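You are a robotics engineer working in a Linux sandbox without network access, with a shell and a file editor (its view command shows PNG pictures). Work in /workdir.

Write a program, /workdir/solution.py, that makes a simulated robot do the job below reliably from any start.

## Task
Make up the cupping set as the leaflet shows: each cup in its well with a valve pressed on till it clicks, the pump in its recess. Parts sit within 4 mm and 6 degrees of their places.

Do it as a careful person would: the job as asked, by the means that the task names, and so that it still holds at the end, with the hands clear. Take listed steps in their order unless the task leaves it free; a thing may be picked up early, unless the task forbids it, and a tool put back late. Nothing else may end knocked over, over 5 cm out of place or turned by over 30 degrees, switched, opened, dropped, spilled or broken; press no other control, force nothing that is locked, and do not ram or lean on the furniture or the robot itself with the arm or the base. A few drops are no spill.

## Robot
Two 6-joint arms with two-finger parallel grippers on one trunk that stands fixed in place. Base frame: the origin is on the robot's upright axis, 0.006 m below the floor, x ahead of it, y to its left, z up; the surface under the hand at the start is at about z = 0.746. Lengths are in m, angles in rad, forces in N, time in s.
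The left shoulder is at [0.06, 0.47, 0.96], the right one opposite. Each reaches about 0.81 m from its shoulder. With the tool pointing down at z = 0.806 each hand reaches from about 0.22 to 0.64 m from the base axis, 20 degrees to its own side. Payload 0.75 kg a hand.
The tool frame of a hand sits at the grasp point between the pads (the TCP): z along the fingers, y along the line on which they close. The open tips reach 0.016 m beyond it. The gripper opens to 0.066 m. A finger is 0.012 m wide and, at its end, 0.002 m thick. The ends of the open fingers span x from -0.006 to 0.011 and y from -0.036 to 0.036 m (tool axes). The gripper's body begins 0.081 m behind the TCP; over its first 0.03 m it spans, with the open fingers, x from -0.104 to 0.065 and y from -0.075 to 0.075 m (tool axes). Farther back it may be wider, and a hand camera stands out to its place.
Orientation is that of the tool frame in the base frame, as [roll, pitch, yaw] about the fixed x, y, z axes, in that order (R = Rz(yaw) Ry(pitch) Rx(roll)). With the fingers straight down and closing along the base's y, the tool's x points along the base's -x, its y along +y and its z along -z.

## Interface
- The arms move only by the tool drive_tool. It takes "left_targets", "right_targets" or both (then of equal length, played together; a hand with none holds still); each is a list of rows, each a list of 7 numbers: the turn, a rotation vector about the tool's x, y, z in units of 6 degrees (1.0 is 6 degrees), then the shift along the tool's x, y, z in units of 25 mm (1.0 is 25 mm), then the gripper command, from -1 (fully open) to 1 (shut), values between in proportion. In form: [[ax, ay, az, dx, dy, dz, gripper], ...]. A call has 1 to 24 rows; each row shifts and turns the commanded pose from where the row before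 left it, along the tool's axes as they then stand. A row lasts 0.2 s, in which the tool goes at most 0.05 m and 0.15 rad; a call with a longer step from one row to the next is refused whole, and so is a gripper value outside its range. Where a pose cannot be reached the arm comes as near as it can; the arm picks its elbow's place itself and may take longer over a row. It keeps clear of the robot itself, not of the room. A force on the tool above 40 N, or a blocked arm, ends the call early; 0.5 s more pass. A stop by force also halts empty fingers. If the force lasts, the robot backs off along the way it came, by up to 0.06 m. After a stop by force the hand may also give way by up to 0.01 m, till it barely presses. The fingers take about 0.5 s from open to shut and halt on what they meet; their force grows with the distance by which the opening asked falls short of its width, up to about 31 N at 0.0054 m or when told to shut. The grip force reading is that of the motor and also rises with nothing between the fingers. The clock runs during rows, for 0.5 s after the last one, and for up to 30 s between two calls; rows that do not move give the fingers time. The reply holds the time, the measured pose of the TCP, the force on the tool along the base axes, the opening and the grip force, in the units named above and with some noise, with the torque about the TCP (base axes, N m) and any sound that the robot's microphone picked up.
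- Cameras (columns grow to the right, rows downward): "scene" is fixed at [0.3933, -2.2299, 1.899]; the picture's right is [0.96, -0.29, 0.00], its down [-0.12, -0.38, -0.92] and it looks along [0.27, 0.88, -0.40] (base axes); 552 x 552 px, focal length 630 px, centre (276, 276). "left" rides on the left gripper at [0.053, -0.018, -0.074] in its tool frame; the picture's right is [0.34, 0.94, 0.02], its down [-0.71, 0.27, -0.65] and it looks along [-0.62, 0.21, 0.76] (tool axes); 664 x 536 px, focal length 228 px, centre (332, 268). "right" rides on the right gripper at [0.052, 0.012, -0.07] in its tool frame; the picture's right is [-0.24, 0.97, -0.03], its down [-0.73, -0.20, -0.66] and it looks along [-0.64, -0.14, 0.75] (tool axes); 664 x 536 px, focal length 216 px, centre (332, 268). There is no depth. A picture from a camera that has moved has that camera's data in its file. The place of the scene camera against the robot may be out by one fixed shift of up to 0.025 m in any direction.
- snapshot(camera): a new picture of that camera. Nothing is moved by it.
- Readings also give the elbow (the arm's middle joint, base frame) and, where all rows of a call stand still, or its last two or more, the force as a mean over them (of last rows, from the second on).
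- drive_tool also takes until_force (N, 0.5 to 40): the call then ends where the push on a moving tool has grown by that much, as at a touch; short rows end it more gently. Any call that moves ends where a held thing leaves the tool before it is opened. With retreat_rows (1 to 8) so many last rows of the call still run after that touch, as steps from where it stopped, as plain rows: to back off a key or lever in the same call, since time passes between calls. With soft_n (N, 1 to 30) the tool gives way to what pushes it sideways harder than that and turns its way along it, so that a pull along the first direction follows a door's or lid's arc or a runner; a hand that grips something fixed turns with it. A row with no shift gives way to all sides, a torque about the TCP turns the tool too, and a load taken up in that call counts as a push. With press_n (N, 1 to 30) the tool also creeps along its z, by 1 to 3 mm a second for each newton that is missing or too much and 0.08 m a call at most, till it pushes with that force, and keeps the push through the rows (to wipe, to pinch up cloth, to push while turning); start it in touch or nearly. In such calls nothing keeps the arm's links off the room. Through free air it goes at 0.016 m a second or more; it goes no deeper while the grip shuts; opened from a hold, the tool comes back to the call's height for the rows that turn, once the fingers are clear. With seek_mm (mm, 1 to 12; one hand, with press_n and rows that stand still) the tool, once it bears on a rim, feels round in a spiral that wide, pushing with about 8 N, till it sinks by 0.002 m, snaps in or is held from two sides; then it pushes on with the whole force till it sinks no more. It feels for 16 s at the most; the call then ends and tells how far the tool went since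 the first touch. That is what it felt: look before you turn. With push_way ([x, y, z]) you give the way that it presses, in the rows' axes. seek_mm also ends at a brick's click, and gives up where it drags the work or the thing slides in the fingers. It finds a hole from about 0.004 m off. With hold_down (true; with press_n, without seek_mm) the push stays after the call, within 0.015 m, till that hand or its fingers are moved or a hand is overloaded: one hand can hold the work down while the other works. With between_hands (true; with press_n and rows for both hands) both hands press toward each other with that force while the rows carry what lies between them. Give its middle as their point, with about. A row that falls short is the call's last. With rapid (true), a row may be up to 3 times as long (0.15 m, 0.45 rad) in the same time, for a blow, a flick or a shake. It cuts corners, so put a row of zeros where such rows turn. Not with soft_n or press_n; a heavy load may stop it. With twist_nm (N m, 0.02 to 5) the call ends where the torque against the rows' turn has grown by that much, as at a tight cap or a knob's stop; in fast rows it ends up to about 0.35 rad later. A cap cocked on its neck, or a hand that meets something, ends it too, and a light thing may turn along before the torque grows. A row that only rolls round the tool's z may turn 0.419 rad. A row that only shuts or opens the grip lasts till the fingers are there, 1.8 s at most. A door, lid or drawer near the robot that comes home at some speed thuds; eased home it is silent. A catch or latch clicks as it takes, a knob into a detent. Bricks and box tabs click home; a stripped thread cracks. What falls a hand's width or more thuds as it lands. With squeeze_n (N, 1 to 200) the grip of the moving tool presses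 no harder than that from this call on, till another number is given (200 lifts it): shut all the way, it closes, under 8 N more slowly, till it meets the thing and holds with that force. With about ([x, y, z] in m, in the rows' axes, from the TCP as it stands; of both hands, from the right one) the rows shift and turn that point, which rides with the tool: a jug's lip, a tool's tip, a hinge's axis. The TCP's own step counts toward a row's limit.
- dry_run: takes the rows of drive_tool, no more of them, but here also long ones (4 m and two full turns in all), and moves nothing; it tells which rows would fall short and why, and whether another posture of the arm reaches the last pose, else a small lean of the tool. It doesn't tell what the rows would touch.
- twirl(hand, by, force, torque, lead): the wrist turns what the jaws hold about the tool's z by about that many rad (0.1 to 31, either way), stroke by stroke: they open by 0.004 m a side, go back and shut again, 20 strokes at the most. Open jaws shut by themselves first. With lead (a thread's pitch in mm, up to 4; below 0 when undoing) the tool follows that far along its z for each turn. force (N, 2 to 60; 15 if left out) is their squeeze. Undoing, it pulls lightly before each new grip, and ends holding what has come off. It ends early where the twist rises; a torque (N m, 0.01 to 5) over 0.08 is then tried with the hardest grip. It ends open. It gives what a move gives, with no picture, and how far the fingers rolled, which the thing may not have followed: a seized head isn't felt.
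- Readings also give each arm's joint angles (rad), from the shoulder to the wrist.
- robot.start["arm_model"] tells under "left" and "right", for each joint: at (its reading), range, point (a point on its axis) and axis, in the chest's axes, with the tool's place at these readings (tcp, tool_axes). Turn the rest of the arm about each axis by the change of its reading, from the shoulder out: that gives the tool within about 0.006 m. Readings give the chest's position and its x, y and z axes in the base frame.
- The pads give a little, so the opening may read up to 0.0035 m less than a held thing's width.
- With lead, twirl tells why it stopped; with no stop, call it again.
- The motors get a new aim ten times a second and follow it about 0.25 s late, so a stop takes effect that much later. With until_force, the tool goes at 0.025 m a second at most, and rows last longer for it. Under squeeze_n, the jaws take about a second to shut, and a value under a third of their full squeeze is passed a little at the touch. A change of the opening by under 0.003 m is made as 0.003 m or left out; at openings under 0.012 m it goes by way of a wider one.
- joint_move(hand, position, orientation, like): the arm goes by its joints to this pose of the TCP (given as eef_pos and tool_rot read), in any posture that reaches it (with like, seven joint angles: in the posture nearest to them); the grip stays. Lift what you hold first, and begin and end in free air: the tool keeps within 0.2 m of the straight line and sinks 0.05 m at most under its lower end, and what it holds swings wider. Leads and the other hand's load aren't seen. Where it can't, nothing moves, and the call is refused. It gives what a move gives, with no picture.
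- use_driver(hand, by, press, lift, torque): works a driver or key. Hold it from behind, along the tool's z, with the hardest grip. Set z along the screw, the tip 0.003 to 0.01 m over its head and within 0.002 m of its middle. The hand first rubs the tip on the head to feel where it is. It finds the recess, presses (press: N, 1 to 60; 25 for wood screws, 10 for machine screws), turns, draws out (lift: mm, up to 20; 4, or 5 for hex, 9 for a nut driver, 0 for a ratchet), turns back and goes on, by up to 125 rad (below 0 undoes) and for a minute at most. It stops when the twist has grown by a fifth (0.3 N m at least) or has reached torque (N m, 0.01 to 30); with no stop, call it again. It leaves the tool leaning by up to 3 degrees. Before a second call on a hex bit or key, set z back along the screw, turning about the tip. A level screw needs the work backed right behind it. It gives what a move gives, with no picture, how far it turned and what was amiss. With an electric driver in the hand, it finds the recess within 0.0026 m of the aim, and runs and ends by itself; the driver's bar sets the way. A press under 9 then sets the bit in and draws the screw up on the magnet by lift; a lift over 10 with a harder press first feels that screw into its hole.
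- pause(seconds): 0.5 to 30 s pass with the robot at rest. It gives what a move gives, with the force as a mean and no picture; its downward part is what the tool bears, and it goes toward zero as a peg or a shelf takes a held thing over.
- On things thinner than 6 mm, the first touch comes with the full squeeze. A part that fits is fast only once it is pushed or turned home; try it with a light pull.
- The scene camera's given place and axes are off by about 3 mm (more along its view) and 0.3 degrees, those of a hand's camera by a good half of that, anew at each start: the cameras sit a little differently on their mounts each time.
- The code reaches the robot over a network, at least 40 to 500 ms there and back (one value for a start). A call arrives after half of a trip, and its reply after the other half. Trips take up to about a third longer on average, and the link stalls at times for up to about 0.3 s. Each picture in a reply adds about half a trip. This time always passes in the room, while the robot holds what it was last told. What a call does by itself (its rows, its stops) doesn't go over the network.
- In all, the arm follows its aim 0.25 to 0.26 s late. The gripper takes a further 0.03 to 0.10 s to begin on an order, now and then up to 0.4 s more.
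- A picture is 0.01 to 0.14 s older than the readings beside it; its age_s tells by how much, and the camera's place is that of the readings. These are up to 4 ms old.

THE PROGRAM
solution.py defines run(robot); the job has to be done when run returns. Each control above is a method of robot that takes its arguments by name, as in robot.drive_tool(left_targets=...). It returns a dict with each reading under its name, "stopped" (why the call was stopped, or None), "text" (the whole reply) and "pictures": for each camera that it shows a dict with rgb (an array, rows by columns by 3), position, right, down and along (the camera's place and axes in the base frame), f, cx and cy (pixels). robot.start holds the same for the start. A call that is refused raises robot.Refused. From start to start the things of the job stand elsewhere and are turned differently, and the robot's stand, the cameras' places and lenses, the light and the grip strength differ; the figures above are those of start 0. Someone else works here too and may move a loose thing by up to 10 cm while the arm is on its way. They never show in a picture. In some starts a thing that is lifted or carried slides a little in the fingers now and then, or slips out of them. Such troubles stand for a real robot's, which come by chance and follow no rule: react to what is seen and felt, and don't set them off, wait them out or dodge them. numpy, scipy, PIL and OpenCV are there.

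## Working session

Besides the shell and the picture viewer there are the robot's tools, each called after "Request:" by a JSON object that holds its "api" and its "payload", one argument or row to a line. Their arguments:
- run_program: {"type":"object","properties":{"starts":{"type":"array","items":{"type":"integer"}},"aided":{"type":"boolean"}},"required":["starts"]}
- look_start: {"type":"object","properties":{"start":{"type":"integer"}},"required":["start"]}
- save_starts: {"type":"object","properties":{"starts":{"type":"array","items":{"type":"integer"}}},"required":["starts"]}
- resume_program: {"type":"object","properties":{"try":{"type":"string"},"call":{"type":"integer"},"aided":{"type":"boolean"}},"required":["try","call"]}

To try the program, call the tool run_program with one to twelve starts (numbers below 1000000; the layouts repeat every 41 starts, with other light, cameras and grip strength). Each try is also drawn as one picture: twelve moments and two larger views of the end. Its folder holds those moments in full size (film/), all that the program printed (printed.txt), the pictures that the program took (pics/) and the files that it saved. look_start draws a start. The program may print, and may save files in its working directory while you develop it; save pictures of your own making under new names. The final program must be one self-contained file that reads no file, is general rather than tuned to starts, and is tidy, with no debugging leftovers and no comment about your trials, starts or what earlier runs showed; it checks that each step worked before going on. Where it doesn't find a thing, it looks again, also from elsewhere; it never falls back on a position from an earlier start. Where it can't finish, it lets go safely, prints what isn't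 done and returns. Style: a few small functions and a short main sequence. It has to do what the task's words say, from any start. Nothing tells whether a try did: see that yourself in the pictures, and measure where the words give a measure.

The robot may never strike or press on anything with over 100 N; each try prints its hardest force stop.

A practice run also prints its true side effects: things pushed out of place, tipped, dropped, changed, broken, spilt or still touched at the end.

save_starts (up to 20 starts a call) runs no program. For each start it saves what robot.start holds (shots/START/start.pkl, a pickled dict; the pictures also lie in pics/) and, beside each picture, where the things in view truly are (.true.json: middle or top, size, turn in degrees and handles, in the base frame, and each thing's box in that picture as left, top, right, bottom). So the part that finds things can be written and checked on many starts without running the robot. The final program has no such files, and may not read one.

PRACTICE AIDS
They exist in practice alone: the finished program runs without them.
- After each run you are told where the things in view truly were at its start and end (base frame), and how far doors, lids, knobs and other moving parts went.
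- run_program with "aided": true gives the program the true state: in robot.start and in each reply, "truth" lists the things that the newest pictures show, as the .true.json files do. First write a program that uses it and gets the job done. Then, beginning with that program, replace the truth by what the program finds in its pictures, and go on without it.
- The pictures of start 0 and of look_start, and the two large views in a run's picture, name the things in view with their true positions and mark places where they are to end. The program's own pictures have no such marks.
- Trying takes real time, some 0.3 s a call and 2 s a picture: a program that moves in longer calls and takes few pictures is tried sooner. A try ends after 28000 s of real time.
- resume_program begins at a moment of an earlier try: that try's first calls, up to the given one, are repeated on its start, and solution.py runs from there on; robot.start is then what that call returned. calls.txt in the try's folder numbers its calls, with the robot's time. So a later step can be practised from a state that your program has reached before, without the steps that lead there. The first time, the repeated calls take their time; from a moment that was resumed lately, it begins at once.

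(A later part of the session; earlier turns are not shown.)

```bash
cd /workdir && sed -n 1,520p solution.py
```

```text
"""Make up the cupping set: the cups into their wells, a valve pressed onto each, the pump into its recess.

Both hand cameras first look at the holder from several sides, which locates it and calibrates the arms' joints.
The parts are found by fitting their outlines to the pictures. Each is then carried to its place, by way of a
free spot where one grip cannot do it, and is measured again in the fingers and once it has been let go.
"""
import collections
import contextlib
import itertools
import operator

import cv2
import numpy as np
from scipy import ndimage
from scipy.sparse.csgraph import dijkstra
from scipy.spatial import ConvexHull, KDTree
from scipy.spatial.transform import Rotation

UP = np.array([0., 0., 1.])
inverse = np.linalg.inv
first = operator.itemgetter(0)
chance = np.random.default_rng(0)


class Setback(Exception):
    """A step did not work out; the part has to be looked for and tried again."""


class Stall(Setback):
    """An arm could not follow its rows."""


TROUBLES = Setback, ValueError, IndexError, cv2.error    # the last three come of fits that have nothing to go by


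# ---------------------------------------------------------------- geometry

def shift(x=0., y=0., z=0.):
    offset = np.stack(np.broadcast_arrays(x, y, z), -1)
    pose = np.tile(np.eye(4), offset.shape[:-1] + (1, 1))
    pose[..., :3, 3] = offset
    return pose


def turn(axis, angle):
    i, j = {'x': (1, 2), 'y': (2, 0), 'z': (0, 1)}[axis]
    pose = np.tile(np.eye(4), np.shape(angle) + (1, 1))
    pose[..., i, i] = pose[..., j, j] = np.cos(angle)
    pose[..., j, i], pose[..., i, j] = np.sin(angle), -np.sin(angle)
    return pose


def frame(position, rotation):
    pose = shift(*position)
    pose[:3, :3] = rotation
    return pose


def nudge(six):
    """The pose for a shift and a rotation vector."""
    return frame(six[:3], cv2.Rodrigues(np.array(six[3:], float))[0])


def difference(start, end):
    """The shift and rotation vector that lead from one pose to another, in the first one's axes."""
    step = inverse(start) @ end
    return np.r_[step[:3, 3], Rotation.from_matrix(step[:3, :3]).as_rotvec()]


def carry(pose, points):
    """Points moved by a pose, or by each of a stack of poses."""
    offset = pose[:3, 3] if pose.ndim == 2 else pose[..., None, :3, 3]
    return np.asarray(points) @ np.swapaxes(pose[..., :3, :3], -1, -2) + offset


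def length(vectors):
    return np.sqrt(np.square(vectors).sum(-1))


def unit(vectors):
    return vectors / np.maximum(length(vectors), 1e-12)[..., None]


def box_gap(points, low, high):
    beyond = np.maximum(low - points, points - high)
    return length(np.maximum(beyond, 0)) + np.minimum(beyond.max(-1), 0)


def grid(*axes):
    return np.stack(np.meshgrid(*axes, indexing='ij'), -1).reshape(-1, len(axes))


def slope(function, at):
    """A function's value and its Jacobian."""
    value = function(at)
    return value, np.array([function(at + step) - value for step in np.eye(len(at)) * 1e-6]).T / 1e-6


def robust_fit(misfit, guess, spread, noise, rounds=3):
    """Least squares that discounts outliers; each unknown is expected within its spread of zero."""
    for _ in range(rounds):
        errors, jacobian = slope(misfit, guess)
        step = np.zeros(len(guess))
        for _ in range(4):
            weighted = jacobian.T / (noise ** 2 + (errors + jacobian @ step) ** 2)
            step = -np.linalg.solve(weighted @ jacobian + np.diag(spread ** -2.),
                                    weighted @ errors + guess / spread ** 2)
        guess = guess + step
    return guess


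# ---------------------------------------------------------------- the arms

ELBOW_SET, UPPER_ARM, FOREARM, HAND = 0.0596, 0.3, 0.3, 0.1998
FULL_OPENING = 0.066
JOINTS = [0, 1, 3, 4, 5, 6]
PARKED = np.array([0, -0.3, 1.9, 0, 1.45, 0])
JITTER = np.array([1.3, 1.5, 2.2, 6, 4, 6]) / 1000      # how far each joint scatters about its aim
STIFFNESS = np.array([400, 420, 420, 100, 135, 50.])    # N m per rad
# Friction leaves a joint about this far from its command after it has turned down (first row) or up its range.
LAG = np.array([[3, 45, 13, 3, 5, 3], [-3, 5, -2, -3, -3, -3]]) / 1000


class Arm:
    """One arm, steered by its true joint angles: the readings plus the calibrated error."""

    def __init__(self, robot, side, sounds):
        model = robot.start['arm_model'][side]
        self.robot, self.side, self.reply = robot, side, robot.start
        self.base = shift(*np.round(np.add(robot.start['chest position'], model['point'][1]), 3))
        self.sign = np.array([-1, 1, 1, -1, 1, -1] if side == 'left' else [1] * 6)
        self.low, self.high = np.array(model['range'])[JOINTS].T
        self.given_mount = inverse(self.given_pose()) @ camera_pose(robot.start['pictures'][side])
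        self.error, self.mount = np.zeros(6), self.given_mount
        self.command, self.opening = self.reading(), FULL_OPENING
        self.lag, self.sounds = LAG.copy(), sounds
        self.part, self.hold = None, None    # what it holds, and that part's pose in the tool
        self.span, self.taken_at = 0., None    # the opening on that part, and the tool's pose when it was taken

    def sensed(self, name):
        return np.array(self.reply[f'{self.side}_{name}'])

    def clicked(self):
        return any('snap' in sound or 'click' in sound for sound in self.sounds)

    def bears_down(self):
        return self.sensed('force')[2] > 12

    def reading(self):
        return self.sign * self.sensed('joint angles')[JOINTS]

    def given_pose(self):
        return frame(self.sensed('eef_pos'), Rotation.from_euler('xyz', self.sensed('tool_rot')).as_matrix())

    def joints(self):
        """The true joint angles, sharpened by the tool's pose, which is read more finely."""
        rough = self.reading()
        return self.solve(self.given_pose(), rough, rounds=1) + self.error

    def pose(self):
        return self.forward(self.joints())

    def elbow(self, q):
        return self.base @ turn('z', q[..., 0]) @ turn('y', q[..., 1]) @ shift(ELBOW_SET, 0, UPPER_ARM)

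    def forward(self, q):
        return (self.elbow(q) @ turn('y', q[..., 2]) @ shift(z=FOREARM) @ turn('z', q[..., 3])
                @ turn('y', q[..., 4]) @ turn('z', q[..., 5]) @ shift(z=HAND))

    def body(self, q):
        """Points all over the hand and the part in it."""
        load = [carry(self.hold, self.part.kind.skin)] if self.part else []
        return carry(self.forward(q), np.vstack([hand_points(max(self.opening, self.sensed('opening')))] + load))

    def postures(self, poses):
        """Joint angles for many tool poses, and how awkward each is (infinite if out of reach)."""
        wrist = (inverse(self.base) @ poses @ shift(z=-HAND))[..., :3, 3]
        reach, upper = length(wrist), np.hypot(ELBOW_SET, UPPER_ARM)
        bend = np.arccos(np.clip((reach ** 2 - upper ** 2 - FOREARM ** 2) / (2 * upper * FOREARM), -1, 1))
        crook = np.arctan2(ELBOW_SET, UPPER_ARM)
        swing = np.arctan2(wrist[..., 1], wrist[..., 0])
        lean = (np.arccos(wrist[..., 2] / reach) - crook
                - np.arctan2(FOREARM * np.sin(bend), upper + FOREARM * np.cos(bend)))
        rest = turn('y', -lean - bend - crook) @ turn('z', -swing) @ poses
        twist = np.arctan(rest[..., 1, 2] / (rest[..., 0, 2] + 1e-12))
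        rest = turn('z', -twist) @ rest
        pitch, roll = np.arctan2(rest[..., 0, 2], rest[..., 2, 2]), np.arctan2(rest[..., 1, 0], rest[..., 1, 1])
        q = np.stack([swing, lean, bend + crook, twist, pitch, roll], -1)
        spare = np.minimum(q - self.error - self.low, self.high - q + self.error).min(-1)
        kink = abs(pitch - self.error[4])    # a straight wrist makes the readings untrue
        margins = np.maximum(0, np.stack([0.6 - bend, bend - 2.2, 0.15 - spare, 0.4 - kink], -1))
        cost = twist ** 2 + 0.04 * roll ** 2 + margins @ [3, 3, 3, 6]
        return q, np.where((spare > 0.02) & (lean > -0.8) & (bend > 0.2) & (bend < 2.5) & (kink > 0.2), cost, np.inf)

    def posture(self, pose):
        return self.postures(pose)[0]

    def detours(self, start, end):
        """Postures by way of which the arm may go from one to another: on the way, raised, and drawn in."""
        share, inward, rise = grid(np.linspace(0, 1, 5), [0, 0.05, 0.1, 0.18], [0, 0.02, 0.045, 0.08, 0.13, 0.22]).T
        q = start + share[:, None] * (end - start)
        tools = self.forward(q)
        rise += np.interp(share, [0, 1], tools[[0, -1], 2, 3]) - tools[:, 2, 3]
        change = (self.posture(shift(-inward * np.cos(q[:, 0]), -inward * np.sin(q[:, 0]), rise) @ tools) - q)[:, 1:3]
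        q[:, 1:3] += change
        q[:, 4] -= change.sum(1) * np.cos(q[:, 3])
        folded = [np.r_[ends[0], PARKED[1:5], ends[5]] for ends in (start, end)]
        return np.vstack([q[np.isfinite(self.postures(self.forward(q))[1])], folded])

    def solve(self, goal, q=None, hold=np.eye(4), any_spin=False, rounds=12):
        """The nearest joint angles that bring a frame held in the tool to the goal."""
        q = self.joints() if q is None else q
        weights = np.array([1, 1, 1, 0.1, 0.1, 0 if any_spin else 0.1])
        damping = np.diag([1, 1, 1, 400 if any_spin else 10, 1, 1]) * 1e-5
        for _ in range(rounds):
            error, jacobian = slope(lambda at: weights * difference(goal, self.forward(at) @ hold), q)
            step = np.linalg.solve(jacobian.T @ jacobian + damping, jacobian.T @ error)
            q = q - step / max(1, abs(step).max() / 0.15)
        return q

    def rows(self, start, end, stride, ease=()):
        """Rows for drive_tool that lead from one joint command to another; ease splits the last of them."""
        for count in itertools.count(1 + int(abs(end - start).max() / 0.15)):
            shares = np.r_[np.arange(count), count - np.array(ease), count] / count
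            poses = self.forward(start + shares[:, None] * (end - start))
            steps = np.array([difference(a, b) for a, b in zip(poses, poses[1:])])
            if length(steps[:, :3]).max() < stride and length(steps[:, 3:]).max() < 0.14:
                return np.c_[steps[:, 3:] / np.radians(6), steps[:, :3] / 0.025].tolist()

    def call(self, control, **arguments):
        try:
            self.reply = control(**arguments)
        except self.robot.Refused as refusal:
            raise Setback(str(refusal)) from None
        self.sounds.append(self.reply.get('heard') or '')
        stopped, stalled = self.reply['stopped'] or '', 'out of reach' in self.reply['text']
        if 'left the tool' in stopped:
            self.open_to(self.opening)    # gives the fingers time to close
        self.check_hold()
        if stopped or stalled:
            self.command = self.reading()
            raise Setback(stopped) if stopped else Stall(f'the {self.side} arm stalled')

    def check_hold(self):
        """If the part is gone from the fingers, note where it fell."""
        if self.part and self.sensed('opening') < 0.5 * self.span:
            lost, self.part, self.command = self.part, None, self.reading()
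            lost.last_seen[:2] = self.pose()[:2, 3]
            self.open_to(self.span)
            raise Setback(f'the {lost.kind.name} slipped out of the fingers')

    def drive(self, rows, **options):
        grip = float(np.clip(1 - 2 * self.opening / FULL_OPENING, -1, 1))
        for at in range(0, len(rows), 24):
            targets = [row + [grip] for row in rows[at:at + 24]]
            self.call(self.robot.drive_tool, **{f'{self.side}_targets': targets}, **options)

    def move(self, goal, stride=0.035, free=True):
        """Go to joint angles, each joint commanded beyond its aim by what its friction holds it back.

        A move through free air also teaches how much that is.
        """
        here = self.joints()
        moving, rising = abs(goal - here) > 0.5 * JITTER, (goal > here).astype(int)
        lead = -self.error - self.lag[rising, range(6)]
        taut, end = (np.clip(np.where(moving, q + lead, self.command), self.low + 0.003, self.high - 0.003)
                     for q in (here, goal))
        self.drive(self.rows(self.command, taut, 0.045) + self.rows(taut, end, stride, (0.45, 0.15)) + [[0] * 6])
        self.command, surprise = end, free * moving * (self.joints() - goal)
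        if abs(goal[4]) < 0.5:
            surprise[[3, 5]] = (surprise[3] + surprise[5]) / 2
        if abs(surprise).max() > 0.08:
            raise Setback(f'the {self.side} arm fell short of its aim')
        if not self.bears_down():
            self.lag[rising, range(6)] += 0.9 * surprise - 0.65 * np.clip(surprise, -1.5 * JITTER, 1.5 * JITTER)
            self.lag = np.clip(self.lag, LAG - 0.03, LAG + 0.03)

    def place(self, goal, hold=np.eye(4), any_spin=False, tries=2, stride=0.01, free=True):
        """Bring a frame held in the tool to the goal, correcting by the readings; gives what it is still off."""
        for _ in range(tries):
            self.move(self.solve(goal, hold=hold, any_spin=any_spin), stride=stride, free=free)
            off = (self.pose() @ hold - goal)[:3, 3]
            if length(off * [1, 1, 0.5]) < 0.0012 or self.bears_down():
                break
        return off

    def lift(self, height):
        self.move(self.solve(raised(self.pose(), height)), stride=0.015)

    def push(self, force):
        """Add to the push of the tool (N, base axes) by loading each joint with its share."""
        _, jacobian = slope(lambda q: carry(self.forward(q), FINGERTIP - 0.005 * UP), self.joints())
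        start, self.command = self.command, self.command + jacobian.T @ force / STIFFNESS
        self.drive(self.rows(start, self.command, 0.01))

    def ease_off(self):
        if self.bears_down():
            self.push((self.sensed('force')[2] - 5) * UP)

    def open_to(self, opening, **options):
        self.opening = opening
        self.drive([[0] * 6] * 3, **options)

    def jump(self, q):
        """Go to joint readings by an absolute move, after which the commanded pose is known."""
        pose = self.forward(q)
        self.call(self.robot.joint_move, hand=self.side, position=pose[:3, 3].tolist(),
                  orientation=Rotation.from_matrix(pose[:3, :3]).as_euler('xyz').tolist(),
                  like=np.insert(self.sign * q, 2, 0).tolist())
        self.command = q

    def look(self):
        reply = self.robot.snapshot(camera=self.side)
        self.sounds.append(reply.get('heard') or '')
        return View(self, reply['pictures'][self.side])


# A finger's cross-sections in the tool frame: z, least and greatest x, inner and outer y beyond half the opening.
FINGER = np.array([[15.5, -1, 8.5, 0, 2], [7, -4, 11, 0.5, 4], [-40, -21, 25, 4, 16], [-52, -26, 32, 5, 21],
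                   [-66, -26, 32, 5, 25]]) / 1000
FINGERTIP = np.array([0.0037, 0, 0.0155])


def finger_points(opening, heights):
    """The corners of both fingers at these heights, as [finger, height, corner]."""
    least, most, inner, outer = (np.interp(heights, FINGER[::-1, 0], column) for column in FINGER[::-1, 1:].T)
    return np.array([[[x, side * (opening / 2 + y), heights] for x in (least, most) for y in (inner, outer)]
                     for side in (-1, 1)]).transpose(0, 3, 1, 2)


def box_points(low, high, step=0.018):
    points = grid(*(np.linspace(a, b, int((b - a) / step) + 2) for a, b in zip(low, high)))
    return points[((points == low) | (points == high)).any(1)]


HAND_BODY = np.vstack([box_points((-0.033, -0.075, -0.11), (0.033, 0.075, -0.075)),       # rail
                       box_points((-0.045, -0.04, -0.2), (0.045, 0.04, -0.12), 0.04),     # motor
                       box_points((-0.105, -0.026, -0.13), (-0.045, 0.026, -0.081)),      # bracket
                       box_points((0.04, -0.033, -0.11), (0.068, 0.033, -0.068))])        # camera


def hand_points(opening):
    heights = np.array([15.5, 10, 4, -4, -14, -26, -40, -52, -66]) / 1000
    corners = finger_points(opening, heights)
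    return np.vstack([corners.reshape(-1, 3), corners[:, :, 1::2].mean(2).reshape(-1, 3), HAND_BODY])


TRUNK = np.array([[[-1, -1, 0], [0.172, 0.61, 0.866]],        # the left half of the slab that bears the arms
                  [[-1, 0.36, 0], [0.172, 0.58, 0.895]],      # the left arm's foot
                  [[-1, 0.405, 0], [0.125, 0.535, 1.02]]])    # the left shoulder


def trunk_gaps(points):
    return np.min([box_gap(np.where([0, 1, 0], abs(points), points), *box) for box in TRUNK], 0)


def raised(tool, height, leeway=0.05):
    """A tool pose raised by some height and, within some leeway, taken as far from the trunk as the open hand needs."""
    tool = shift(z=height) @ tool
    return shift(np.clip(0.016 - trunk_gaps(carry(tool, hand_points(FULL_OPENING))).min(), 0, leeway)) @ tool


# ---------------------------------------------------------------- pictures

# What each kind of surface is richer in than the things around it.
TINTS = {
    'light': lambda r, g, b: g,
    'dark': lambda r, g, b: -g,
    'wood': lambda r, g, b: 2 * r - 3 * g,
    'clear': lambda r, g, b: 800 * (b + 10) / (np.maximum(r, g) + 10),
    'red': lambda r, g, b: r - g,
    'yellow': lambda r, g, b: g - b,
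    'teal': lambda r, g, b: b - r,
}


def camera_pose(picture):
    axes = Rotation.from_matrix(np.c_[picture['right'], picture['down'], picture['along']])
    return frame(picture['position'], axes.as_matrix())


class View:
    """A hand camera's picture with the camera's pose."""

    def __init__(self, arm, picture):
        self.arm, self.reading, self.given = arm, arm.reading(), camera_pose(picture)
        self.focal, self.centre = picture['f'], np.array([picture['cx'], picture['cy']]) - 0.5
        self.image = cv2.GaussianBlur(np.asarray(picture['rgb'], np.float32), (0, 0), 0.7)
        self.pose = self.calibrated(arm.error, arm.mount)
        self.open, self.lowest = np.zeros(self.image.shape[:2], np.float32), 0
        self.open[3:-len(self.open) // 6, 3:-3] = 1
        self.hide_fingers(arm, arm.mount)

    def calibrated(self, error, mount):
        true, read = self.arm.forward(np.array([self.reading + error, self.reading]))
        return true @ inverse(read) @ self.given @ inverse(self.arm.given_mount) @ mount

    def hide_fingers(self, arm, seen_from):
        """Take an arm's fingers out of the open part of the picture, given the camera's pose in that tool's frame."""
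        hand = np.zeros(self.open.shape, np.uint8)
        for finger in finger_points(float(arm.sensed('opening')), FINGER[:, 0]):
            for ends in zip(finger, finger[1:]):
                cv2.fillConvexPoly(hand, cv2.convexHull(self.project(np.vstack(ends), seen_from).astype(np.int32)), 1)
        black = cv2.dilate(hand, np.ones((25, 25))) & (self.image.max(2) < 55) & (np.ptp(self.image, axis=2) < 25)
        self.open[cv2.dilate(black, np.ones((5, 5))) | cv2.erode(hand, np.ones((15, 15))) > 0] = 0

    def project(self, points, pose=None):
        pose = self.pose if pose is None else pose
        seen = (points - pose[:3, 3]) @ pose[:3, :3]
        return seen[..., :2] / np.maximum(seen[..., 2:], 0.003) * self.focal + self.centre

    def scale(self, point):
        """Pixels per metre at a point."""
        return self.focal / length(point - self.pose[:3, 3])

    def sample(self, pixels, layer=None):
        layer = self.image if layer is None else layer
        places = pixels.astype(np.float32).reshape(len(pixels), -1, 2)
        return cv2.remap(layer, places, None, cv2.INTER_LINEAR).reshape(pixels.shape[:-1] + layer.shape[2:])

    def shows(self, pixels):
        return self.sample(pixels, self.open) > 0.99

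    def tint(self, pixels, name):
        return TINTS[name](*np.moveaxis(self.sample(pixels), -1, 0))

    def hue(self, pixels):
        """The colours of some pixels, whatever their lightness."""
        levels = np.log(self.sample(pixels) + 5)
        return levels - levels.mean(-1, keepdims=True)

    def falls(self, pixels, name):
        """How much a tint falls over two steps along rows of pixels; for white, any change of colour counts."""
        if name == 'white':
            colours = self.sample(pixels)
            return length(colours[:, :-2] - colours[:, 2:])
        tints = self.tint(pixels, name)
        return tints[:, :-2] - tints[:, 2:]

    def edges(self, outline, reach):
        """Look across each point of an outline for the place where its tint falls away.

        Gives the points whose edge was found, its pixels, their outward normals, and how many were in sight.
        """
        found, in_sight = [np.zeros((0, 7))], 0
        steps = np.arange(-reach - 1, reach + 1.01, 0.5)
        for points, normals, name in outline:
            if not len(points):
                continue
            pixels = self.project(points)
            fall = self.falls(pixels[:, None] + steps[:, None] * normals[:, None], name)
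            peaks = fall[:, 1:-1] * (fall[:, 1:-1] >= fall[:, 2:]) * (fall[:, 1:-1] > fall[:, :-2])
            best, each = (peaks * np.exp(-0.5 * (steps[2:-2] / reach) ** 2)).argmax(1), range(len(points))
            before, peak, after = (fall[each, best + k] for k in range(3))
            between = np.clip((before - after) / np.minimum(before - 2 * peak + after, -1e-6), -1, 1) / 4
            edge = pixels + (steps[best + 2] + between)[:, None] * normals
            visible = self.shows(pixels) & self.shows(edge)
            found.append(np.c_[points, edge, normals][visible & (peaks[each, best] > 4)])
            in_sight += visible.sum()
        return *np.split(np.vstack(found), [3, 5], axis=1), in_sight

    def misfit(self, edges, moved=np.eye(4), pose=None):
        points, pixels, normals, _ = edges
        return ((self.project(carry(moved, points), pose) - pixels) * normals).sum(1)

    def contrasts(self, outline):
        """For each point of an outline in sight, from -1 to 1, how plainly its tint falls away just there."""
        edges, values = self.edges(outline, 3), [np.zeros(0)]
        offset = np.linalg.solve(edges[2].T @ edges[2] + 8 * np.eye(2), -edges[2].T @ self.misfit(edges))
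        for points, normals, name in outline:
            if len(points):
                steps = np.arange(-4, 5)[:, None] * max(1, 0.0008 * self.scale(points[0]))
                pixels = (self.project(points) + offset)[:, None] + steps * normals[:, None]
                falls = self.falls(pixels, name)
                plain = np.tanh(falls[:, 3] / 10) * np.minimum(1, 1.2 * abs(falls[:, 3]) / (abs(falls).max(1) + 1e-6))
                if name == 'red':    # wood is reddish too, but far less so
                    plain *= np.clip(5 * self.hue(pixels[:, 2]) @ [1, -1, 0] - 1.5, 0, 1)
                values.append(plain[self.shows(pixels[:, 3:6]).all(1)])
        return np.concatenate(values)

    def agreement(self, outline, within=1.0):
        """How many points of an outline lie on an edge, and how many are in sight."""
        edges = self.edges(outline, 3)
        return np.array([(abs(self.misfit(edges)) < within).sum(), edges[3]])


# ---------------------------------------------------------------- the holder

# The holder's frame lies in the middle of its top, x along the wells from the broadest, y away from the recess.
HOLDER = np.array([0.158, 0.085, 0.022])
WELLS = np.array([[-115, 40, 29], [-45.5, 40, 26], [18, 40, 23], [75.5, 40, 20], [127, 40, 17]]) / 1000
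RECESS = np.array([[-94, -60], [72, -60], [72, -74], [96, -74], [96, -14], [72, -14], [72, -28], [-94, -28]]) / 1000
DEPTH = 0.013
ROUGH_TOP = 0.765    # about how high its top lies; only a first guess for the fit


def along_polygon(corners, step=0.005):
    """Points along a counter-clockwise polygon in the plane z = 0, and their outward normals."""
    points, normals = [], []
    for a, b in zip(corners, np.roll(corners, -1, 0)):
        count = max(1, int(length(b - a) / step))
        points += [[*(a + (b - a) * (k + 0.5) / count), 0] for k in range(count)]
        normals += [np.cross([*unit(b - a), 0], UP)] * count
    return np.array(points), np.array(normals)


def circle(count):
    angles = np.arange(count) * 2 * np.pi / count
    return np.c_[np.cos(angles), np.sin(angles)]


BORDER = along_polygon(HOLDER[:2] * [[-1, -1], [1, -1], [1, 1], [-1, 1]])
RIMS = [np.vstack(both) for both in zip(along_polygon(RECESS),
                                        *(along_polygon(well[:2] + 1.009 * well[2] * circle(32)) for well in WELLS))]


def inside_hollows(points):
    """How far points of the holder's frame lie inside a well or the recess, seen from above."""
    flat = points[..., None, :2]
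    slots = np.minimum(flat - RECESS[[0, 2]], [[RECESS[4, 0], RECESS[6, 1]], RECESS[4]] - flat).min(-1)
```

```bash
cd /workdir && sed -n 520,1060p solution.py
```

```text
    slots = np.minimum(flat - RECESS[[0, 2]], [[RECESS[4, 0], RECESS[6, 1]], RECESS[4]] - flat).min(-1)
    return np.maximum((WELLS[:, 2] - length(flat - WELLS[:, :2])).max(-1), slots.max(-1))


def holder_outline(view, holder):
    """The holder's edges that show from a view, as (points, outward normals in the picture, tint)."""
    eye = carry(inverse(holder), view.pose[:3, 3])
    (border, outward), (rim, wall) = BORDER, RIMS
    facing = ((eye - border) * outward).sum(1) > 0
    floor = rim - DEPTH * UP
    behind_rim = inside_hollows(rim + (rim - eye) * DEPTH / eye[2])
    floor_shows = (inside_hollows(floor + (eye - floor) * DEPTH / (eye[2] + DEPTH)) > 0.002) & (behind_rim < -0.002)
    outline = []
    for points, normals, chosen, name in ((border, outward, ~facing, 'wood'), (border, outward, facing, 'light'),
                                          (rim, wall, behind_rim > 0.002, 'light'),
                                          (rim, wall, behind_rim < -0.002, 'dark'),
                                          (floor, wall, floor_shows, 'light')):
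        points, normals = carry(holder, points[chosen]), normals[chosen] @ holder[:3, :3].T
        along = unit(view.project(points + 1e-4 * np.cross(UP, normals)) - view.project(points))
        outline.append((points, along[:, ::-1] * [-1, 1], name))
    return outline


def align(view, holder, reaches, spread):
    """Correct a view's pose by the holder's edges; gives the share of them that then fit."""
    start, change = view.pose, np.zeros(6)
    for reach in reaches:
        edges = view.edges(holder_outline(view, holder), reach)
        change = robust_fit(lambda six: view.misfit(edges, pose=start @ nudge(six)), change,
                            np.repeat(spread, 3), reach / 5, rounds=2)
        view.pose = start @ nudge(change)
    fitting, in_sight = view.agreement(holder_outline(view, holder))
    return (length(change[:3]) < 0.12 and length(change[3:]) < 0.25) * fitting / max(in_sight, 150)


def shows_hollows(view, holder):
    """Whether the floors of the wells and the recess are plainly lighter than the top around them."""
    eye = carry(inverse(holder), view.pose[:3, 3])
    top = grid(np.arange(-0.15, 0.15, 0.004), np.arange(-0.08, 0.08, 0.004), [0])
    pixels = view.project(carry(holder, top))
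    light, shown = view.tint(pixels, 'light'), view.shows(pixels)
    at_top, at_floor = inside_hollows(top), inside_hollows(top + (top - eye) * DEPTH / eye[2])
    floors, wood = light[shown & (np.minimum(at_top, at_floor) > 0.002)], light[shown & (at_top < -0.003)]
    return min(len(floors), len(wood)) > 150 and np.percentile(floors, 50) > 1.15 * np.percentile(wood, 80)


def holder_guesses(view, height):
    """Likely (camera pose, holder pose) pairs for a view whose camera may lean some degrees from its given pose."""
    cell, start, guesses = 0.005, view.pose, []
    xs, ys, local = np.arange(0.05, 0.95, cell), np.arange(-0.75, 0.75, cell), np.arange(-38, 39) * cell
    stencils = {}
    for yaw in np.radians(np.arange(-180, 180, 6)):
        points = carry(turn('z', -yaw), grid(local, local, [0])).reshape(len(local), len(local), 3)
        beyond = (abs(points[..., :2]) - HOLDER[:2]).max(-1)
        hollow, rim = inside_hollows(points) > 0, (beyond > 0) & (beyond < 0.02)
        top = (beyond <= 0) & ~hollow
        stencils[yaw] = (1.3 * hollow / hollow.sum() + 0.7 * rim / rim.sum() - 2 * top / top.sum()).astype(np.float32)
    for lean in grid([-0.09, 0, 0.09], [-0.09, 0, 0.09], [0]):
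        pose = frame(start[:3, 3], nudge([0, 0, 0, *lean])[:3, :3] @ start[:3, :3])
        pixels = view.project(grid(xs, ys, [height]).reshape(len(xs), len(ys), 3), pose)
        light, shown = np.log(view.tint(pixels, 'light') + 30), view.shows(pixels)
        light = np.tanh(4 * (light - np.median(light[shown]) + 0.15)) * shown
        for yaw, stencil in stencils.items():
            _, score, _, (j, i) = cv2.minMaxLoc(cv2.matchTemplate(light, stencil, cv2.TM_CCORR))
            guesses.append((score, pose, shift(xs[i + 38], ys[j + 38], height) @ turn('z', yaw)))
    return [guess[1:] for guess in sorted(guesses, key=lambda guess: -guess[0])[:6]]


def sight_holder(view, expected=None):
    """The camera's pose in the holder's frame, or None if the picture does not show the holder."""
    start, best, result = view.pose, 0.55, None
    for search in (False, True):
        if search:
            guesses = holder_guesses(view, ROUGH_TOP if expected is None else expected[2, 3])
        else:
            guesses = [] if expected is None else [(start, expected)]
        for view.pose, holder in guesses:
            share = align(view, holder, (14, 10, 7, 5, 3, 2, 2), (0.05, 0.2)) * shows_hollows(view, holder)
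            if share > best:
                best, result = share, inverse(holder) @ view.pose
            if share > 0.8:
                break
        view.pose = start
        if best > 0.7:
            break
    return result


def calibrate(arms, sightings):
    """Fit the joints' errors, the cameras' mounts and the holder's pose to (view, camera in holder) pairs.

    Gives the holder's pose and which of the sightings agree with it.
    """
    view, seen_from = sightings[0]
    rough = view.pose @ inverse(seen_from)
    rough = shift(*rough[:3, 3]) @ turn('z', np.arctan2(rough[1, 0], rough[0, 0]))

    def unpack(values):
        fixes = {arm: (row[:6], nudge(row[6:]) @ arm.given_mount) for arm, row in zip(arms, values[4:].reshape(2, 12))}
        return rough @ shift(*values[:3]) @ turn('z', values[3]), fixes

    def misfit(values):
        holder, fixes = unpack(values)
        return np.concatenate([difference(holder, view.calibrated(*fixes[view.arm]) @ inverse(seen_from))
                               / np.repeat([0.0015, 0.006], 3) / length(seen_from[:3, 3])
                               for view, seen_from in sightings])

    spread = np.r_[0.2, 0.2, 0.2, 0.5, np.tile([0.03, 0.005, 0.006, 0.08, 0.02, 0.06] + [0.0015] * 3 + [0.003] * 3, 2)]
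    values = robust_fit(lambda at: misfit(at) / 30, np.zeros(28), spread * 30, 1)
    values = robust_fit(lambda at: misfit(at) / 3, values, spread * 3, 1, rounds=2)
    holder, fixes = unpack(values)
    for arm in arms:
        arm.error, arm.mount = fixes[arm]
    return holder, abs(misfit(values)).reshape(-1, 6).max(1) < 8


# ---------------------------------------------------------------- the parts

CELL = 0.002
MAP = grid(np.arange(400) * CELL + 0.1, np.arange(900) * CELL - 0.9, [0]).reshape(400, 900, 3)


class Piece:
    """A convex piece of a part: a profile of (radius, height) in mm, swept around the part's z axis."""

    def __init__(self, tint, profile, samples, section=circle(32)):
        profile = np.array(profile) / 1000
        self.tint, self.samples, self.ends = tint, samples, profile[[0, -1], 1]
        self.points = np.vstack([np.c_[radius * section, np.full(len(section), z)] for radius, z in profile])
        self.faces = ConvexHull(np.vstack([profile, profile * [-1, 1]])).equations

    def gaps(self, points):
        radial = np.stack([length(points[..., :2]), points[..., 2]], -1)
        return (radial @ self.faces[:, :2].T + self.faces[:, 2]).max(-1)

    def silhouette(self, view, pose):
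        """Points spread along its outline, their outward normals in the picture, and the outline's corners."""
        points = carry(pose, self.points)
        pixels = view.project(points).astype(np.float32)
        hull = cv2.convexHull(pixels, returnPoints=False)[:, 0]
        hull = np.r_[hull, hull[0]]
        sides = np.diff(pixels[hull], axis=0)
        run_up = np.r_[0, np.cumsum(length(sides))]
        at = (np.arange(self.samples) + 0.5) / self.samples * run_up[-1]
        spread = np.array([np.interp(at, run_up, column) for column in points[hull].T]).T
        return spread, unit(sides[np.searchsorted(run_up, at) - 1, ::-1]) * [1, -1], pixels[hull]


class Kind:
    """A kind of part: its pieces, the tool poses that grip it, and the turns about its axis that leave it alike."""

    def __init__(self, name, pieces, radius, heights, bite, squeeze, rolls=(0,), symmetry=36):
        self.name, self.pieces, self.squeeze = name, pieces, squeeze
        self.skin = np.vstack([piece.points[::4] for piece in pieces])
        self.radius, self.middle, self.height = radius / 1000, pieces[0].ends.mean(), self.skin[:, 2].max()
        self.pinch = FINGERTIP - bite / 1000 * UP
        self.spins = turn('z', np.arange(symmetry) * 2 * np.pi / symmetry)
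        lean, roll, height = grid(np.radians(np.arange(-161, 162, 7)), np.radians(rolls), heights).T
        self.grips = turn('z', roll) @ shift(z=height / 1000) @ turn('y', np.pi - lean) @ shift(*-self.pinch)
        self.widths = np.full(len(lean), 2 * self.radius)
        in_the_way = self.gaps(carry(self.grips, HAND_BODY)).min(1) < 0.004
        self.drawbacks = np.where(in_the_way, np.inf, abs(height - np.mean(heights)) / 30)
        self.seating_drawbacks = np.cos(lean) ** 2 if symmetry == 2 else 0.5 * (lean - 0.4) ** 2

    def add_grip(self, height, attitude, bite, width, drawback=1.5):
        """Add a makeshift grip (sizes in mm), only good for moving a part to where its sides can be got at."""
        self.grips = np.r_[self.grips, [shift(z=height / 1000) @ attitude @ shift(*bite / 1000 * UP - FINGERTIP)]]
        self.widths, self.drawbacks = np.r_[self.widths, width / 1000], np.r_[self.drawbacks, drawback]
        self.seating_drawbacks = np.r_[self.seating_drawbacks, np.inf]

    def gaps(self, points):
        return np.min([piece.gaps(points) for piece in self.pieces], 0)

    def outline(self, view, pose):
        """The pieces' outlines, without the stretches that other pieces hide."""
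        eye = carry(inverse(pose), view.pose[:3, 3])[2]
        shapes = [(piece, abs(np.clip(eye, *piece.ends) - eye), *piece.silhouette(view, pose)) for piece in self.pieces]
        outline = []
        for piece, behind, points, normals, _ in shapes:
            pixels, shown = view.project(points).tolist(), points[:, 2] > view.lowest
            for other, other_behind, _, _, corners in shapes:
                if other is not piece and (other_behind < behind or other.tint == piece.tint):
                    shown &= [cv2.pointPolygonTest(corners, pixel, True) < -0.5 for pixel in pixels]
            outline.append((points[shown], normals[shown], piece.tint))
        return outline


def cup_kind(name, rim):
    wall, arc = rim - 2, np.linspace(0, np.pi / 2, 6)
    dome = np.c_[8 + (wall - 8) * np.cos(arc), 37 + 16 * np.sin(arc)]
    pieces = [Piece('clear', [(wall, 0), *dome], 60), Piece('clear', [(rim, 0.3), (rim, 3)], 40),
              Piece('white', [(8, 51.5), (8, 54.6)], 16), Piece('white', [(4.5, 54.6), (4.5, 63), (3.9, 63.8)], 24)]
    cup = Kind(f'{name} cup', pieces, rim, heights=[30], bite=10, squeeze=14)
    for lean in np.radians(np.arange(-45, 46, 15)):
        cup.add_grip(60.5, turn('y', np.pi - lean), 3, 9)    # by its stem
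    for lean in np.radians(np.r_[-165:-59:15, 60:166:15]):
        cup.add_grip(16, turn('y', np.pi - lean), 4, 2 * rim)    # near its rim, with the tips
    return cup


def valve_kind():
    pieces = [Piece('red', [(8.4, 0.3), (8.4, 14.4), (6.6, 17)], 40),
              Piece('yellow', [(3.5, 20.2), (3.5, 22.2), (2.8, 22.8)], 24)]
    valve = Kind('valve', pieces, 8.5, heights=[10], bite=5, squeeze=31)
    for side, skew in itertools.product((-90, 90), (-18, 0, 18)):
        valve.add_grip(11.3, turn('x', np.radians(side + skew)), 1 if skew else 5, 23)    # by both ends
    for heading, lean in np.radians(grid([-150, -120, -60, -30, 30, 60, 120, 150], [-20, 20])):
        valve.add_grip(9, turn('x', np.pi / 2) @ turn('z', heading) @ turn('y', lean), 5, 23, 2)    # by two corners
    for lean in np.radians(np.r_[-150:-29:15, 30:151:15]):
        valve.add_grip(9, turn('y', np.pi - lean), 1.5, 17)    # with the very tips
    return valve


def pump_kind():
    bar = np.sign(circle(32)) * abs(circle(32)) ** 0.2 * [0.49, 1]
    pieces = [Piece('teal', [(14.8, z) for z in range(30, 147, 29)], 70), Piece('dark', [(11, 2), (11, 30)], 24),
              Piece('white', [(27.8, 169.3), (27.8, 186.8)], 40, bar)]
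    return Kind('pump', pieces, 15, heights=[80, 100, 120], bite=5, squeeze=25, rolls=(-20, -10, 0, 10, 20), symmetry=2)


CUPS = [cup_kind(*sized) for sized in (('broad', 28), ('large', 25), ('medium', 22), ('small', 19), ('slim', 16))]
VALVE, PUMP = valve_kind(), pump_kind()


def fit(kind, pose, views, slack, spread=(0.03, 0.01, 0.3, 0.3)):
    """Refine a part's pose by the edges within some slack of its outlines.

    The spread tells how far the pose may be off sideways, in height, in tilt and in spin.
    """
    pivot, change = pose @ shift(z=kind.middle), np.zeros(6)
    scales = np.array([view.scale(pivot[:3, 3]) for view in views])

    def moved(six):
        return shift(*six[:3]) @ pivot @ nudge(six * [0, 0, 0, 1, 1, 1]) @ inverse(pivot)

    for share in (1, 0.6, 0.3, 0.1, 0):
        reaches = np.round(1.5 + (0.0006 + share * slack) * scales)
        found = [(view, view.edges(kind.outline(view, moved(change) @ pose), reach))
                 for view, reach in zip(views, reaches)]
        back = inverse(moved(change))

        def misfit(six):
            step = moved(six) @ back
            return np.concatenate([view.misfit(edges, step) for view, edges in found])

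        change = robust_fit(misfit, change, np.repeat(spread, [2, 1, 2, 1]) / 3, reaches.mean() / 3, 1)
    return moved(change) @ pose


def match(kind, pose, views):
    """How well the views show a part at a pose: about 0 for not at all, up to 1."""
    contrasts = np.concatenate([view.contrasts(kind.outline(view, pose)) for view in views])
    return contrasts.sum() / max(len(contrasts), 25 * len(views))


def best_fit(kind, guesses, views, slack, *spread):
    """The (match, pose) of the best fit from some guesses. With much slack, the pump is also slid along its length."""
    options = []
    for guess, slide in itertools.product(guesses, np.arange(-3, 4) * 0.012 if kind is PUMP and slack > 0.005 else [0]):
        pose = fit(kind, guess @ shift(z=slide), views, slack, *spread)
        options.append((match(kind, pose, views) - abs(slide), pose))
    return max(options, key=first)


def likely_spots(kind, views, level):
    """The places where two or more views agree on a kind's tint, the plainest first. Near views count most."""
    points = MAP + (level + (0.032 if kind in CUPS else kind.radius - 0.003)) * UP
    size, total, weights, count = np.sqrt(kind.radius * kind.middle) / CELL, 0, 1, 0
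    off_trunk = trunk_gaps(points) > -0.01
    for view in views:
        pixels, to_eye = view.project(points), view.pose[:3, 3] - points
        shown = view.shows(pixels) & (unit(to_eye)[..., 2] > 0.4) & off_trunk
        tint, weight = view.tint(pixels, kind.pieces[0].tint), shown * (0.3 / length(to_eye)) ** 2
        rich = shown * np.tanh(np.maximum(tint - np.percentile(tint[shown], 70), 0) / (80 if kind in CUPS else 150))
        total += weight * (cv2.GaussianBlur(rich, (0, 0), 0.5 * size) - cv2.GaussianBlur(rich, (0, 0), 2 * size))
        weights, count = weights + weight, count + shown
    strength = cv2.GaussianBlur(total / weights * (count > 1), (0, 0), 0.3 * size)
    peaks = (strength == ndimage.maximum_filter(strength, int(1.5 * size))) & (strength > 0.04)
    return points[peaks][np.argsort(-strength[peaks])]


def resting_poses(kind, spot, count, tilts=(90,)):
    """Ways for a part to rest on a spot: standing, if it can, and tipped over in so many directions."""
    heading, tilt = np.radians(grid(np.arange(count) * 360 / count, tilts)).T
    lying = shift(*spot + kind.radius * UP) @ turn('z', heading) @ turn('y', tilt) @ shift(z=-kind.middle)
    return list(lying) if kind is PUMP else [shift(*spot), *lying]


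def identify(kinds, spot, views):
    """For each of some kinds, the (match, pose, kind) that best explains what rests on a spot."""
    def fitted(kind, guesses, slack):
        return *best_fit(kind, guesses, views, slack), kind

    views = [view for view in views if view.shows(view.project(spot[None] + 0.01 * UP))]
    views = sorted(views, key=lambda view: length(view.pose[:3, 3] - spot))[:3]
    if len(views) < 2:
        return []
    found = [fitted(kind, [shift(*spot)], 0.01) for kind in kinds if kind in CUPS]
    if found and max(found, key=first)[0] > 0.7:
        return found
    for kind in kinds[::2]:
        guesses = resting_poses(kind, spot, 24 if kind is PUMP else 10, (45, 90, 135) if kind in CUPS else (90,))
        found.append(fitted(kind, guesses, min(0.003 + 0.12 * kind.height, 0.018)))
    return [fitted(kind, [max(found, key=first)[1]], 0.005) for kind in kinds]


class Seat:
    """Where a part belongs, in the holder's frame, and how deep it slides in to get there."""

    def __init__(self, kind, pose, depth, under=None):
        self.kind, self.pose, self.depth, self.under = kind, pose, depth, under
        self.name = f'the valve on the {under.kind.name}' if under else f'the {kind.name}'


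COLLAR = 0.0546
CUP_SEATS = [Seat(cup, shift(*well[:2], -DEPTH), DEPTH) for cup, well in zip(CUPS, WELLS)]
VALVE_SEATS = [Seat(VALVE, seat.pose @ shift(z=COLLAR), 0.0095, seat) for seat in CUP_SEATS]
PUMP_SEAT = Seat(PUMP, shift(-0.095, -0.044, 0.002) @ turn('y', np.pi / 2), 0.008)
SEATS = CUP_SEATS + VALVE_SEATS + [PUMP_SEAT]


class Part:
    """A part with its pose (None while it is in a hand or not found) and, once it is in place, its seat."""

    def __init__(self, kind):
        self.kind, self.pose, self.seat, self.last_seen = kind, None, None, None
        self.failures, self.moves = 0, 0

    def middle(self):
        return carry(self.pose, self.kind.middle * UP)

    def gaps(self, points):
        gaps = length(points - self.middle()) - 0.7 * self.kind.height
        near = gaps < 0.03
        gaps[near] = self.kind.gaps(carry(inverse(self.pose), points[near]))
        return gaps


# ---------------------------------------------------------------- the bench

BOARD = 0.009
LEAFLET = np.array([[-0.32, 0.17, -0.1], [0.4, 0.55, 0.25]])    # the room it stands in somewhere, in the holder's frame
GAZE = 0.25    # the angle from the fingers' direction at which a hand's camera sees best


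def read_map(layer, points):
    return ndimage.map_coordinates(layer, np.moveaxis(points[..., :2] - MAP[0, 0, :2], -1, 0) / CELL, order=1)


def depth_in(region):
    """For each cell of a map, how far it lies inside a region."""
    return cv2.distanceTransform(np.uint8(region), cv2.DIST_L2, cv2.DIST_MASK_PRECISE).clip(0, 1000) * CELL


class Bench:
    """The two arms and what they have seen of the table and the things on it."""

    def __init__(self, robot):
        self.sounds = []
        self.arms = [Arm(robot, side, self.sounds) for side in ('left', 'right')]
        self.parts = [Part(kind) for kind in CUPS + [VALVE] * 5 + [PUMP]]
        self.holder, self.holder_astray = None, False
        self.to_layout = None    # into the frame that the holder had when it was first found
        self.seen, self.bare = np.zeros((2,) + MAP.shape[:2])
        # Maps of the distance to a board or the table's edge, to that edge alone, and to the leaflet.
        self.room, self.inland, self.to_leaflet = np.zeros((3,) + MAP.shape[:2])
        self.green = {}

    def other(self, arm):
        return self.arms[arm is self.arms[0]]

    def nearest(self, point):
        return min(self.arms, key=lambda arm: length(arm.base[:3, 3] - point))

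    def reach(self, point):
        return length(self.nearest(point).base[:3, 3] - point)

    def table(self):
        return self.holder[2, 3] - HOLDER[2]

    def learn_green(self, views):
        """Note the hue that the table has, beside the holder, in one camera's views; then chart them."""
        border, outward = BORDER
        beside = carry(self.holder, (border + 0.035 * outward)[abs(outward[:, 1]) > 0.5])
        hues = [view.hue(view.project(beside))[view.shows(view.project(beside))] for view in views]
        self.green[views[0].arm] = np.median(np.vstack(hues), 0)
        for view in views:
            self.chart(view)

    def chart(self, view):
        """Note where a view shows the table top.

        What covers it counts as a board if it is larger than a valve, and as the leaflet if it may be that.
        """
        points = MAP + (self.table() + BOARD) * UP
        pixels = view.project(points)
        steepness = unit(view.pose[:3, 3] - points)[..., 2]
        weight = view.shows(pixels) * (steepness > 0.55) * (steepness / length(view.pose[:3, 3] - points)) ** 4
        self.seen += weight
        self.bare += weight * (length(view.hue(pixels) - self.green[view.arm]) < 0.055)
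        steps = np.arange(-13, 14) * CELL
        tile = (abs(grid(steps, steps) @ self.holder[:2, :2]).max(1) < 0.018).reshape(27, 27).astype(np.uint8)
        covered = cv2.morphologyEx(np.uint8(self.bare <= 0.3 * self.seen), cv2.MORPH_CLOSE, np.ones((3, 3)))
        free = cv2.morphologyEx(covered, cv2.MORPH_OPEN, tile) == 0
        self.room, self.inland = depth_in(free), depth_in(ndimage.binary_fill_holes(free))
        suspect = ~free & (box_gap(carry(self.to_layout, points), *LEAFLET) < 0.02)
        self.to_leaflet = depth_in(depth_in(suspect) < 0.05) - 0.05

    def part_in(self, seat):
        return next((part for part in self.parts if part.seat is seat), None)

    def settle(self):
        """Give the seated parts the poses of their seats; a valve has none while its cup is astray."""
        for part in self.parts:
            if part.seat:
                part.pose = self.holder @ part.seat.pose if self.part_in(part.seat.under or part.seat) else None

    def part_gaps(self, points, ignore=None):
        """How far each point is from the nearest part or the leaflet."""
        leaflet = np.maximum(box_gap(carry(self.to_layout, points), *LEAFLET), read_map(self.to_leaflet, points))
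        parts = [part for part in self.parts if part.pose is not None and part is not ignore]
        return np.min([leaflet] + [part.gaps(points) for part in parts], 0)

    def gaps(self, points, ignore=None):
        """How far each point is from the robot's trunk, the table and whatever is on it."""
        local, height = carry(inverse(self.holder), points), points[..., 2] - self.table()
        to_holder = box_gap(local, -HOLDER, HOLDER * [1, 1, 0])
        near = to_holder < 0.005
        in_a_hollow = np.minimum(inside_hollows(local[near]), local[near][:, 2] + DEPTH)
        to_holder[near] = np.maximum(to_holder[near], in_a_hollow)
        to_board = np.maximum(read_map(self.room, points) - CELL, height - BOARD)
        return np.min([trunk_gaps(points), height, to_board, to_holder, self.part_gaps(points, ignore)], 0)

    def clearance(self, arm, q):
        """For each row of joint angles, the gap left between the hand with its load and everything else."""
        points, other = arm.body(q), self.other(arm)
        to_other, _ = KDTree(other.body(other.joints())).query(points, distance_upper_bound=0.06)
        return np.minimum(self.gaps(points), to_other - 0.03).min(-1)

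    def route(self, arm, goal, margin):
        """The postures along a short, clear way to joint angles. A load is kept low, so that it cannot fall far."""
        def blocked(a, b):
            steps = np.linspace(stops[a], stops[b], int(abs(stops[a] - stops[b]).max() / 0.04) + 2)
            from_ends = length(arm.forward(steps)[:, None, :3, 3] - tips[0, :2, 0])
            needed = (room[:2] - 0.002 + 0.2 * np.maximum(0, from_ends - 0.03)).min(1)
            return (self.clearance(arm, steps) < np.minimum(margin, needed)).any()

        stops = np.vstack([arm.joints(), goal, arm.detours(arm.joints(), goal)])
        room = self.clearance(arm, stops)
        stops = stops[(room > margin / 2) | (np.arange(len(stops)) < 2)]
        tips = arm.forward(np.linspace(stops[:, None], stops, 4))[..., :3, 3]
        ways = length(np.diff(tips, axis=0)).sum(0) + 0.05 * abs(stops[:, None] - stops).max(-1) + 0.02
        costs = ways * (np.mean((tips[..., 2] - self.table()) ** 3, 0) if arm.part else 1)
        while True:
            _, onward = dijkstra(costs, indices=1, return_predecessors=True)
            way = [0]
            while way[-1] not in (1, -9999):
                way.append(onward[way[-1]])
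            if way[-1] != 1:
                return []
            barred = next((leg for leg in zip(way, way[1:]) if blocked(*leg)), None)
            if not barred:
                return list(stops[way[1:]])
            costs[barred] = costs[barred[::-1]] = np.inf

    def travel(self, arm, goal):
        route = self.route(arm, goal, 0.025) or self.route(arm, goal, 0.008)
        if not route:
            raise Setback(f'no free way for the {arm.side} arm')
        stride = 0.018 if arm.part else 0.035
        for q in route:
            try:
                arm.move(q, stride)
            except Stall:    # as may happen where the wrist passes through straight
                arm.jump(arm.reading())
                arm.move(q, stride)

    def park(self, arm):
        if abs(arm.joints() - PARKED).max() > 0.15:
            self.travel(arm, PARKED)

    def view(self, arm, target, distance, around=0., height=1., roll=0.):
        """Look at a point from as nearly as the arm can: this far around from its own side, this high (rad)."""
        toward = target - arm.base[:3, 3]
        options = grid(np.linspace(-1.5, 1.5, 13), np.linspace(0.3, 1.5, 7), np.linspace(-2.1, 2.1, 7),
                       [1, 1.25, 1.6, 2.1, 3])
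        poses = (shift(*target) @ turn('z', np.arctan2(toward[1], toward[0]) + options[:, 0])
                 @ turn('y', np.pi / 2 + options[:, 1]) @ turn('z', options[:, 2]) @ shift(z=-distance * options[:, 3])
                 @ turn('y', GAZE) @ shift(*-arm.mount[:3, 3]))
        q, cost = arm.postures(poses)
        cost = 0.2 * cost + (options - [around, height, roll, 0.7]) ** 2 @ [0.6, 1, 0.1, 0.4]
        order = np.argsort(cost)[:np.isfinite(cost).sum()]
        for at in range(0, len(order), 20):
            batch = q[order[at:at + 20]]
            clear = batch[self.clearance(arm, batch) > 0.022]
            if len(clear):
                self.travel(arm, clear[0])
                view = arm.look()
                if arm in self.green:
                    self.chart(view)
                return view
        raise Setback(f'the {arm.side} arm finds no place to look from')


# ---------------------------------------------------------------- planning

PLAY = 0.008    # how much wider than a part the fingers open
Plan = collections.namedtuple('Plan', 'cost part arm width pick place seat')


def squared(arm, kind, pose):
    """A part's pose; a round part is spun so that its y axis is level and, if it stands, across the arm's reach."""
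    z = pose[:3, 2]
    y = unit(np.cross(z, (pose - arm.base)[:3, 3] * [1, 1, 0] if abs(z[2]) > 0.7 else -UP))
    return pose if kind is PUMP else frame(pose[:3, 3], np.c_[np.cross(y, z), y, z])


def let_go_pose(bench, seat):
    """Where a part is let go; the pump a little high, as the fingers do not fit into its recess."""
    return shift(z=0.005 * (seat is PUMP_SEAT)) @ bench.holder @ seat.pose


def tool_costs(bench, arm, part, tools, width, rough=False):
    """How awkward and cramped each of some tool poses is around a part.

    A rough cost heeds only the table and the trunk. After failures with the part, tighter poses will do.
    """
    costs, downward = np.full(tools.shape[:-2], np.inf), (tools[..., 2, 2] < -0.25) & (abs(tools[..., 2, 1]) < 0.6)
    costs[downward] = arm.postures(tools[downward])[1] + 3 * tools[downward][:, 2, 1] ** 2
    costs[costs > 4] = np.inf
    hand = hand_points(width + PLAY)
    hand = hand[ConvexHull(hand).vertices] if rough else hand
    points = carry(tools[np.isfinite(costs)], hand)
    gaps = np.minimum(points[..., 2] - bench.table(), trunk_gaps(points)) if rough else bench.gaps(points, part)
    ease = ((gaps + 0.0007 * min(part.failures, 5)) / (0.003 + 0.12 * (FINGERTIP[2] - hand[:, 2]))).min(-1)
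    costs[np.isfinite(costs)] += np.where(ease > 0.1, 2 * np.maximum(0, 1 - ease) ** 2, np.inf)
    return costs


def grip_costs(bench, part, pose, rough=False):
    """For each arm, the cost of each grip on a part at a pose, and the tool's best pose for it."""
```

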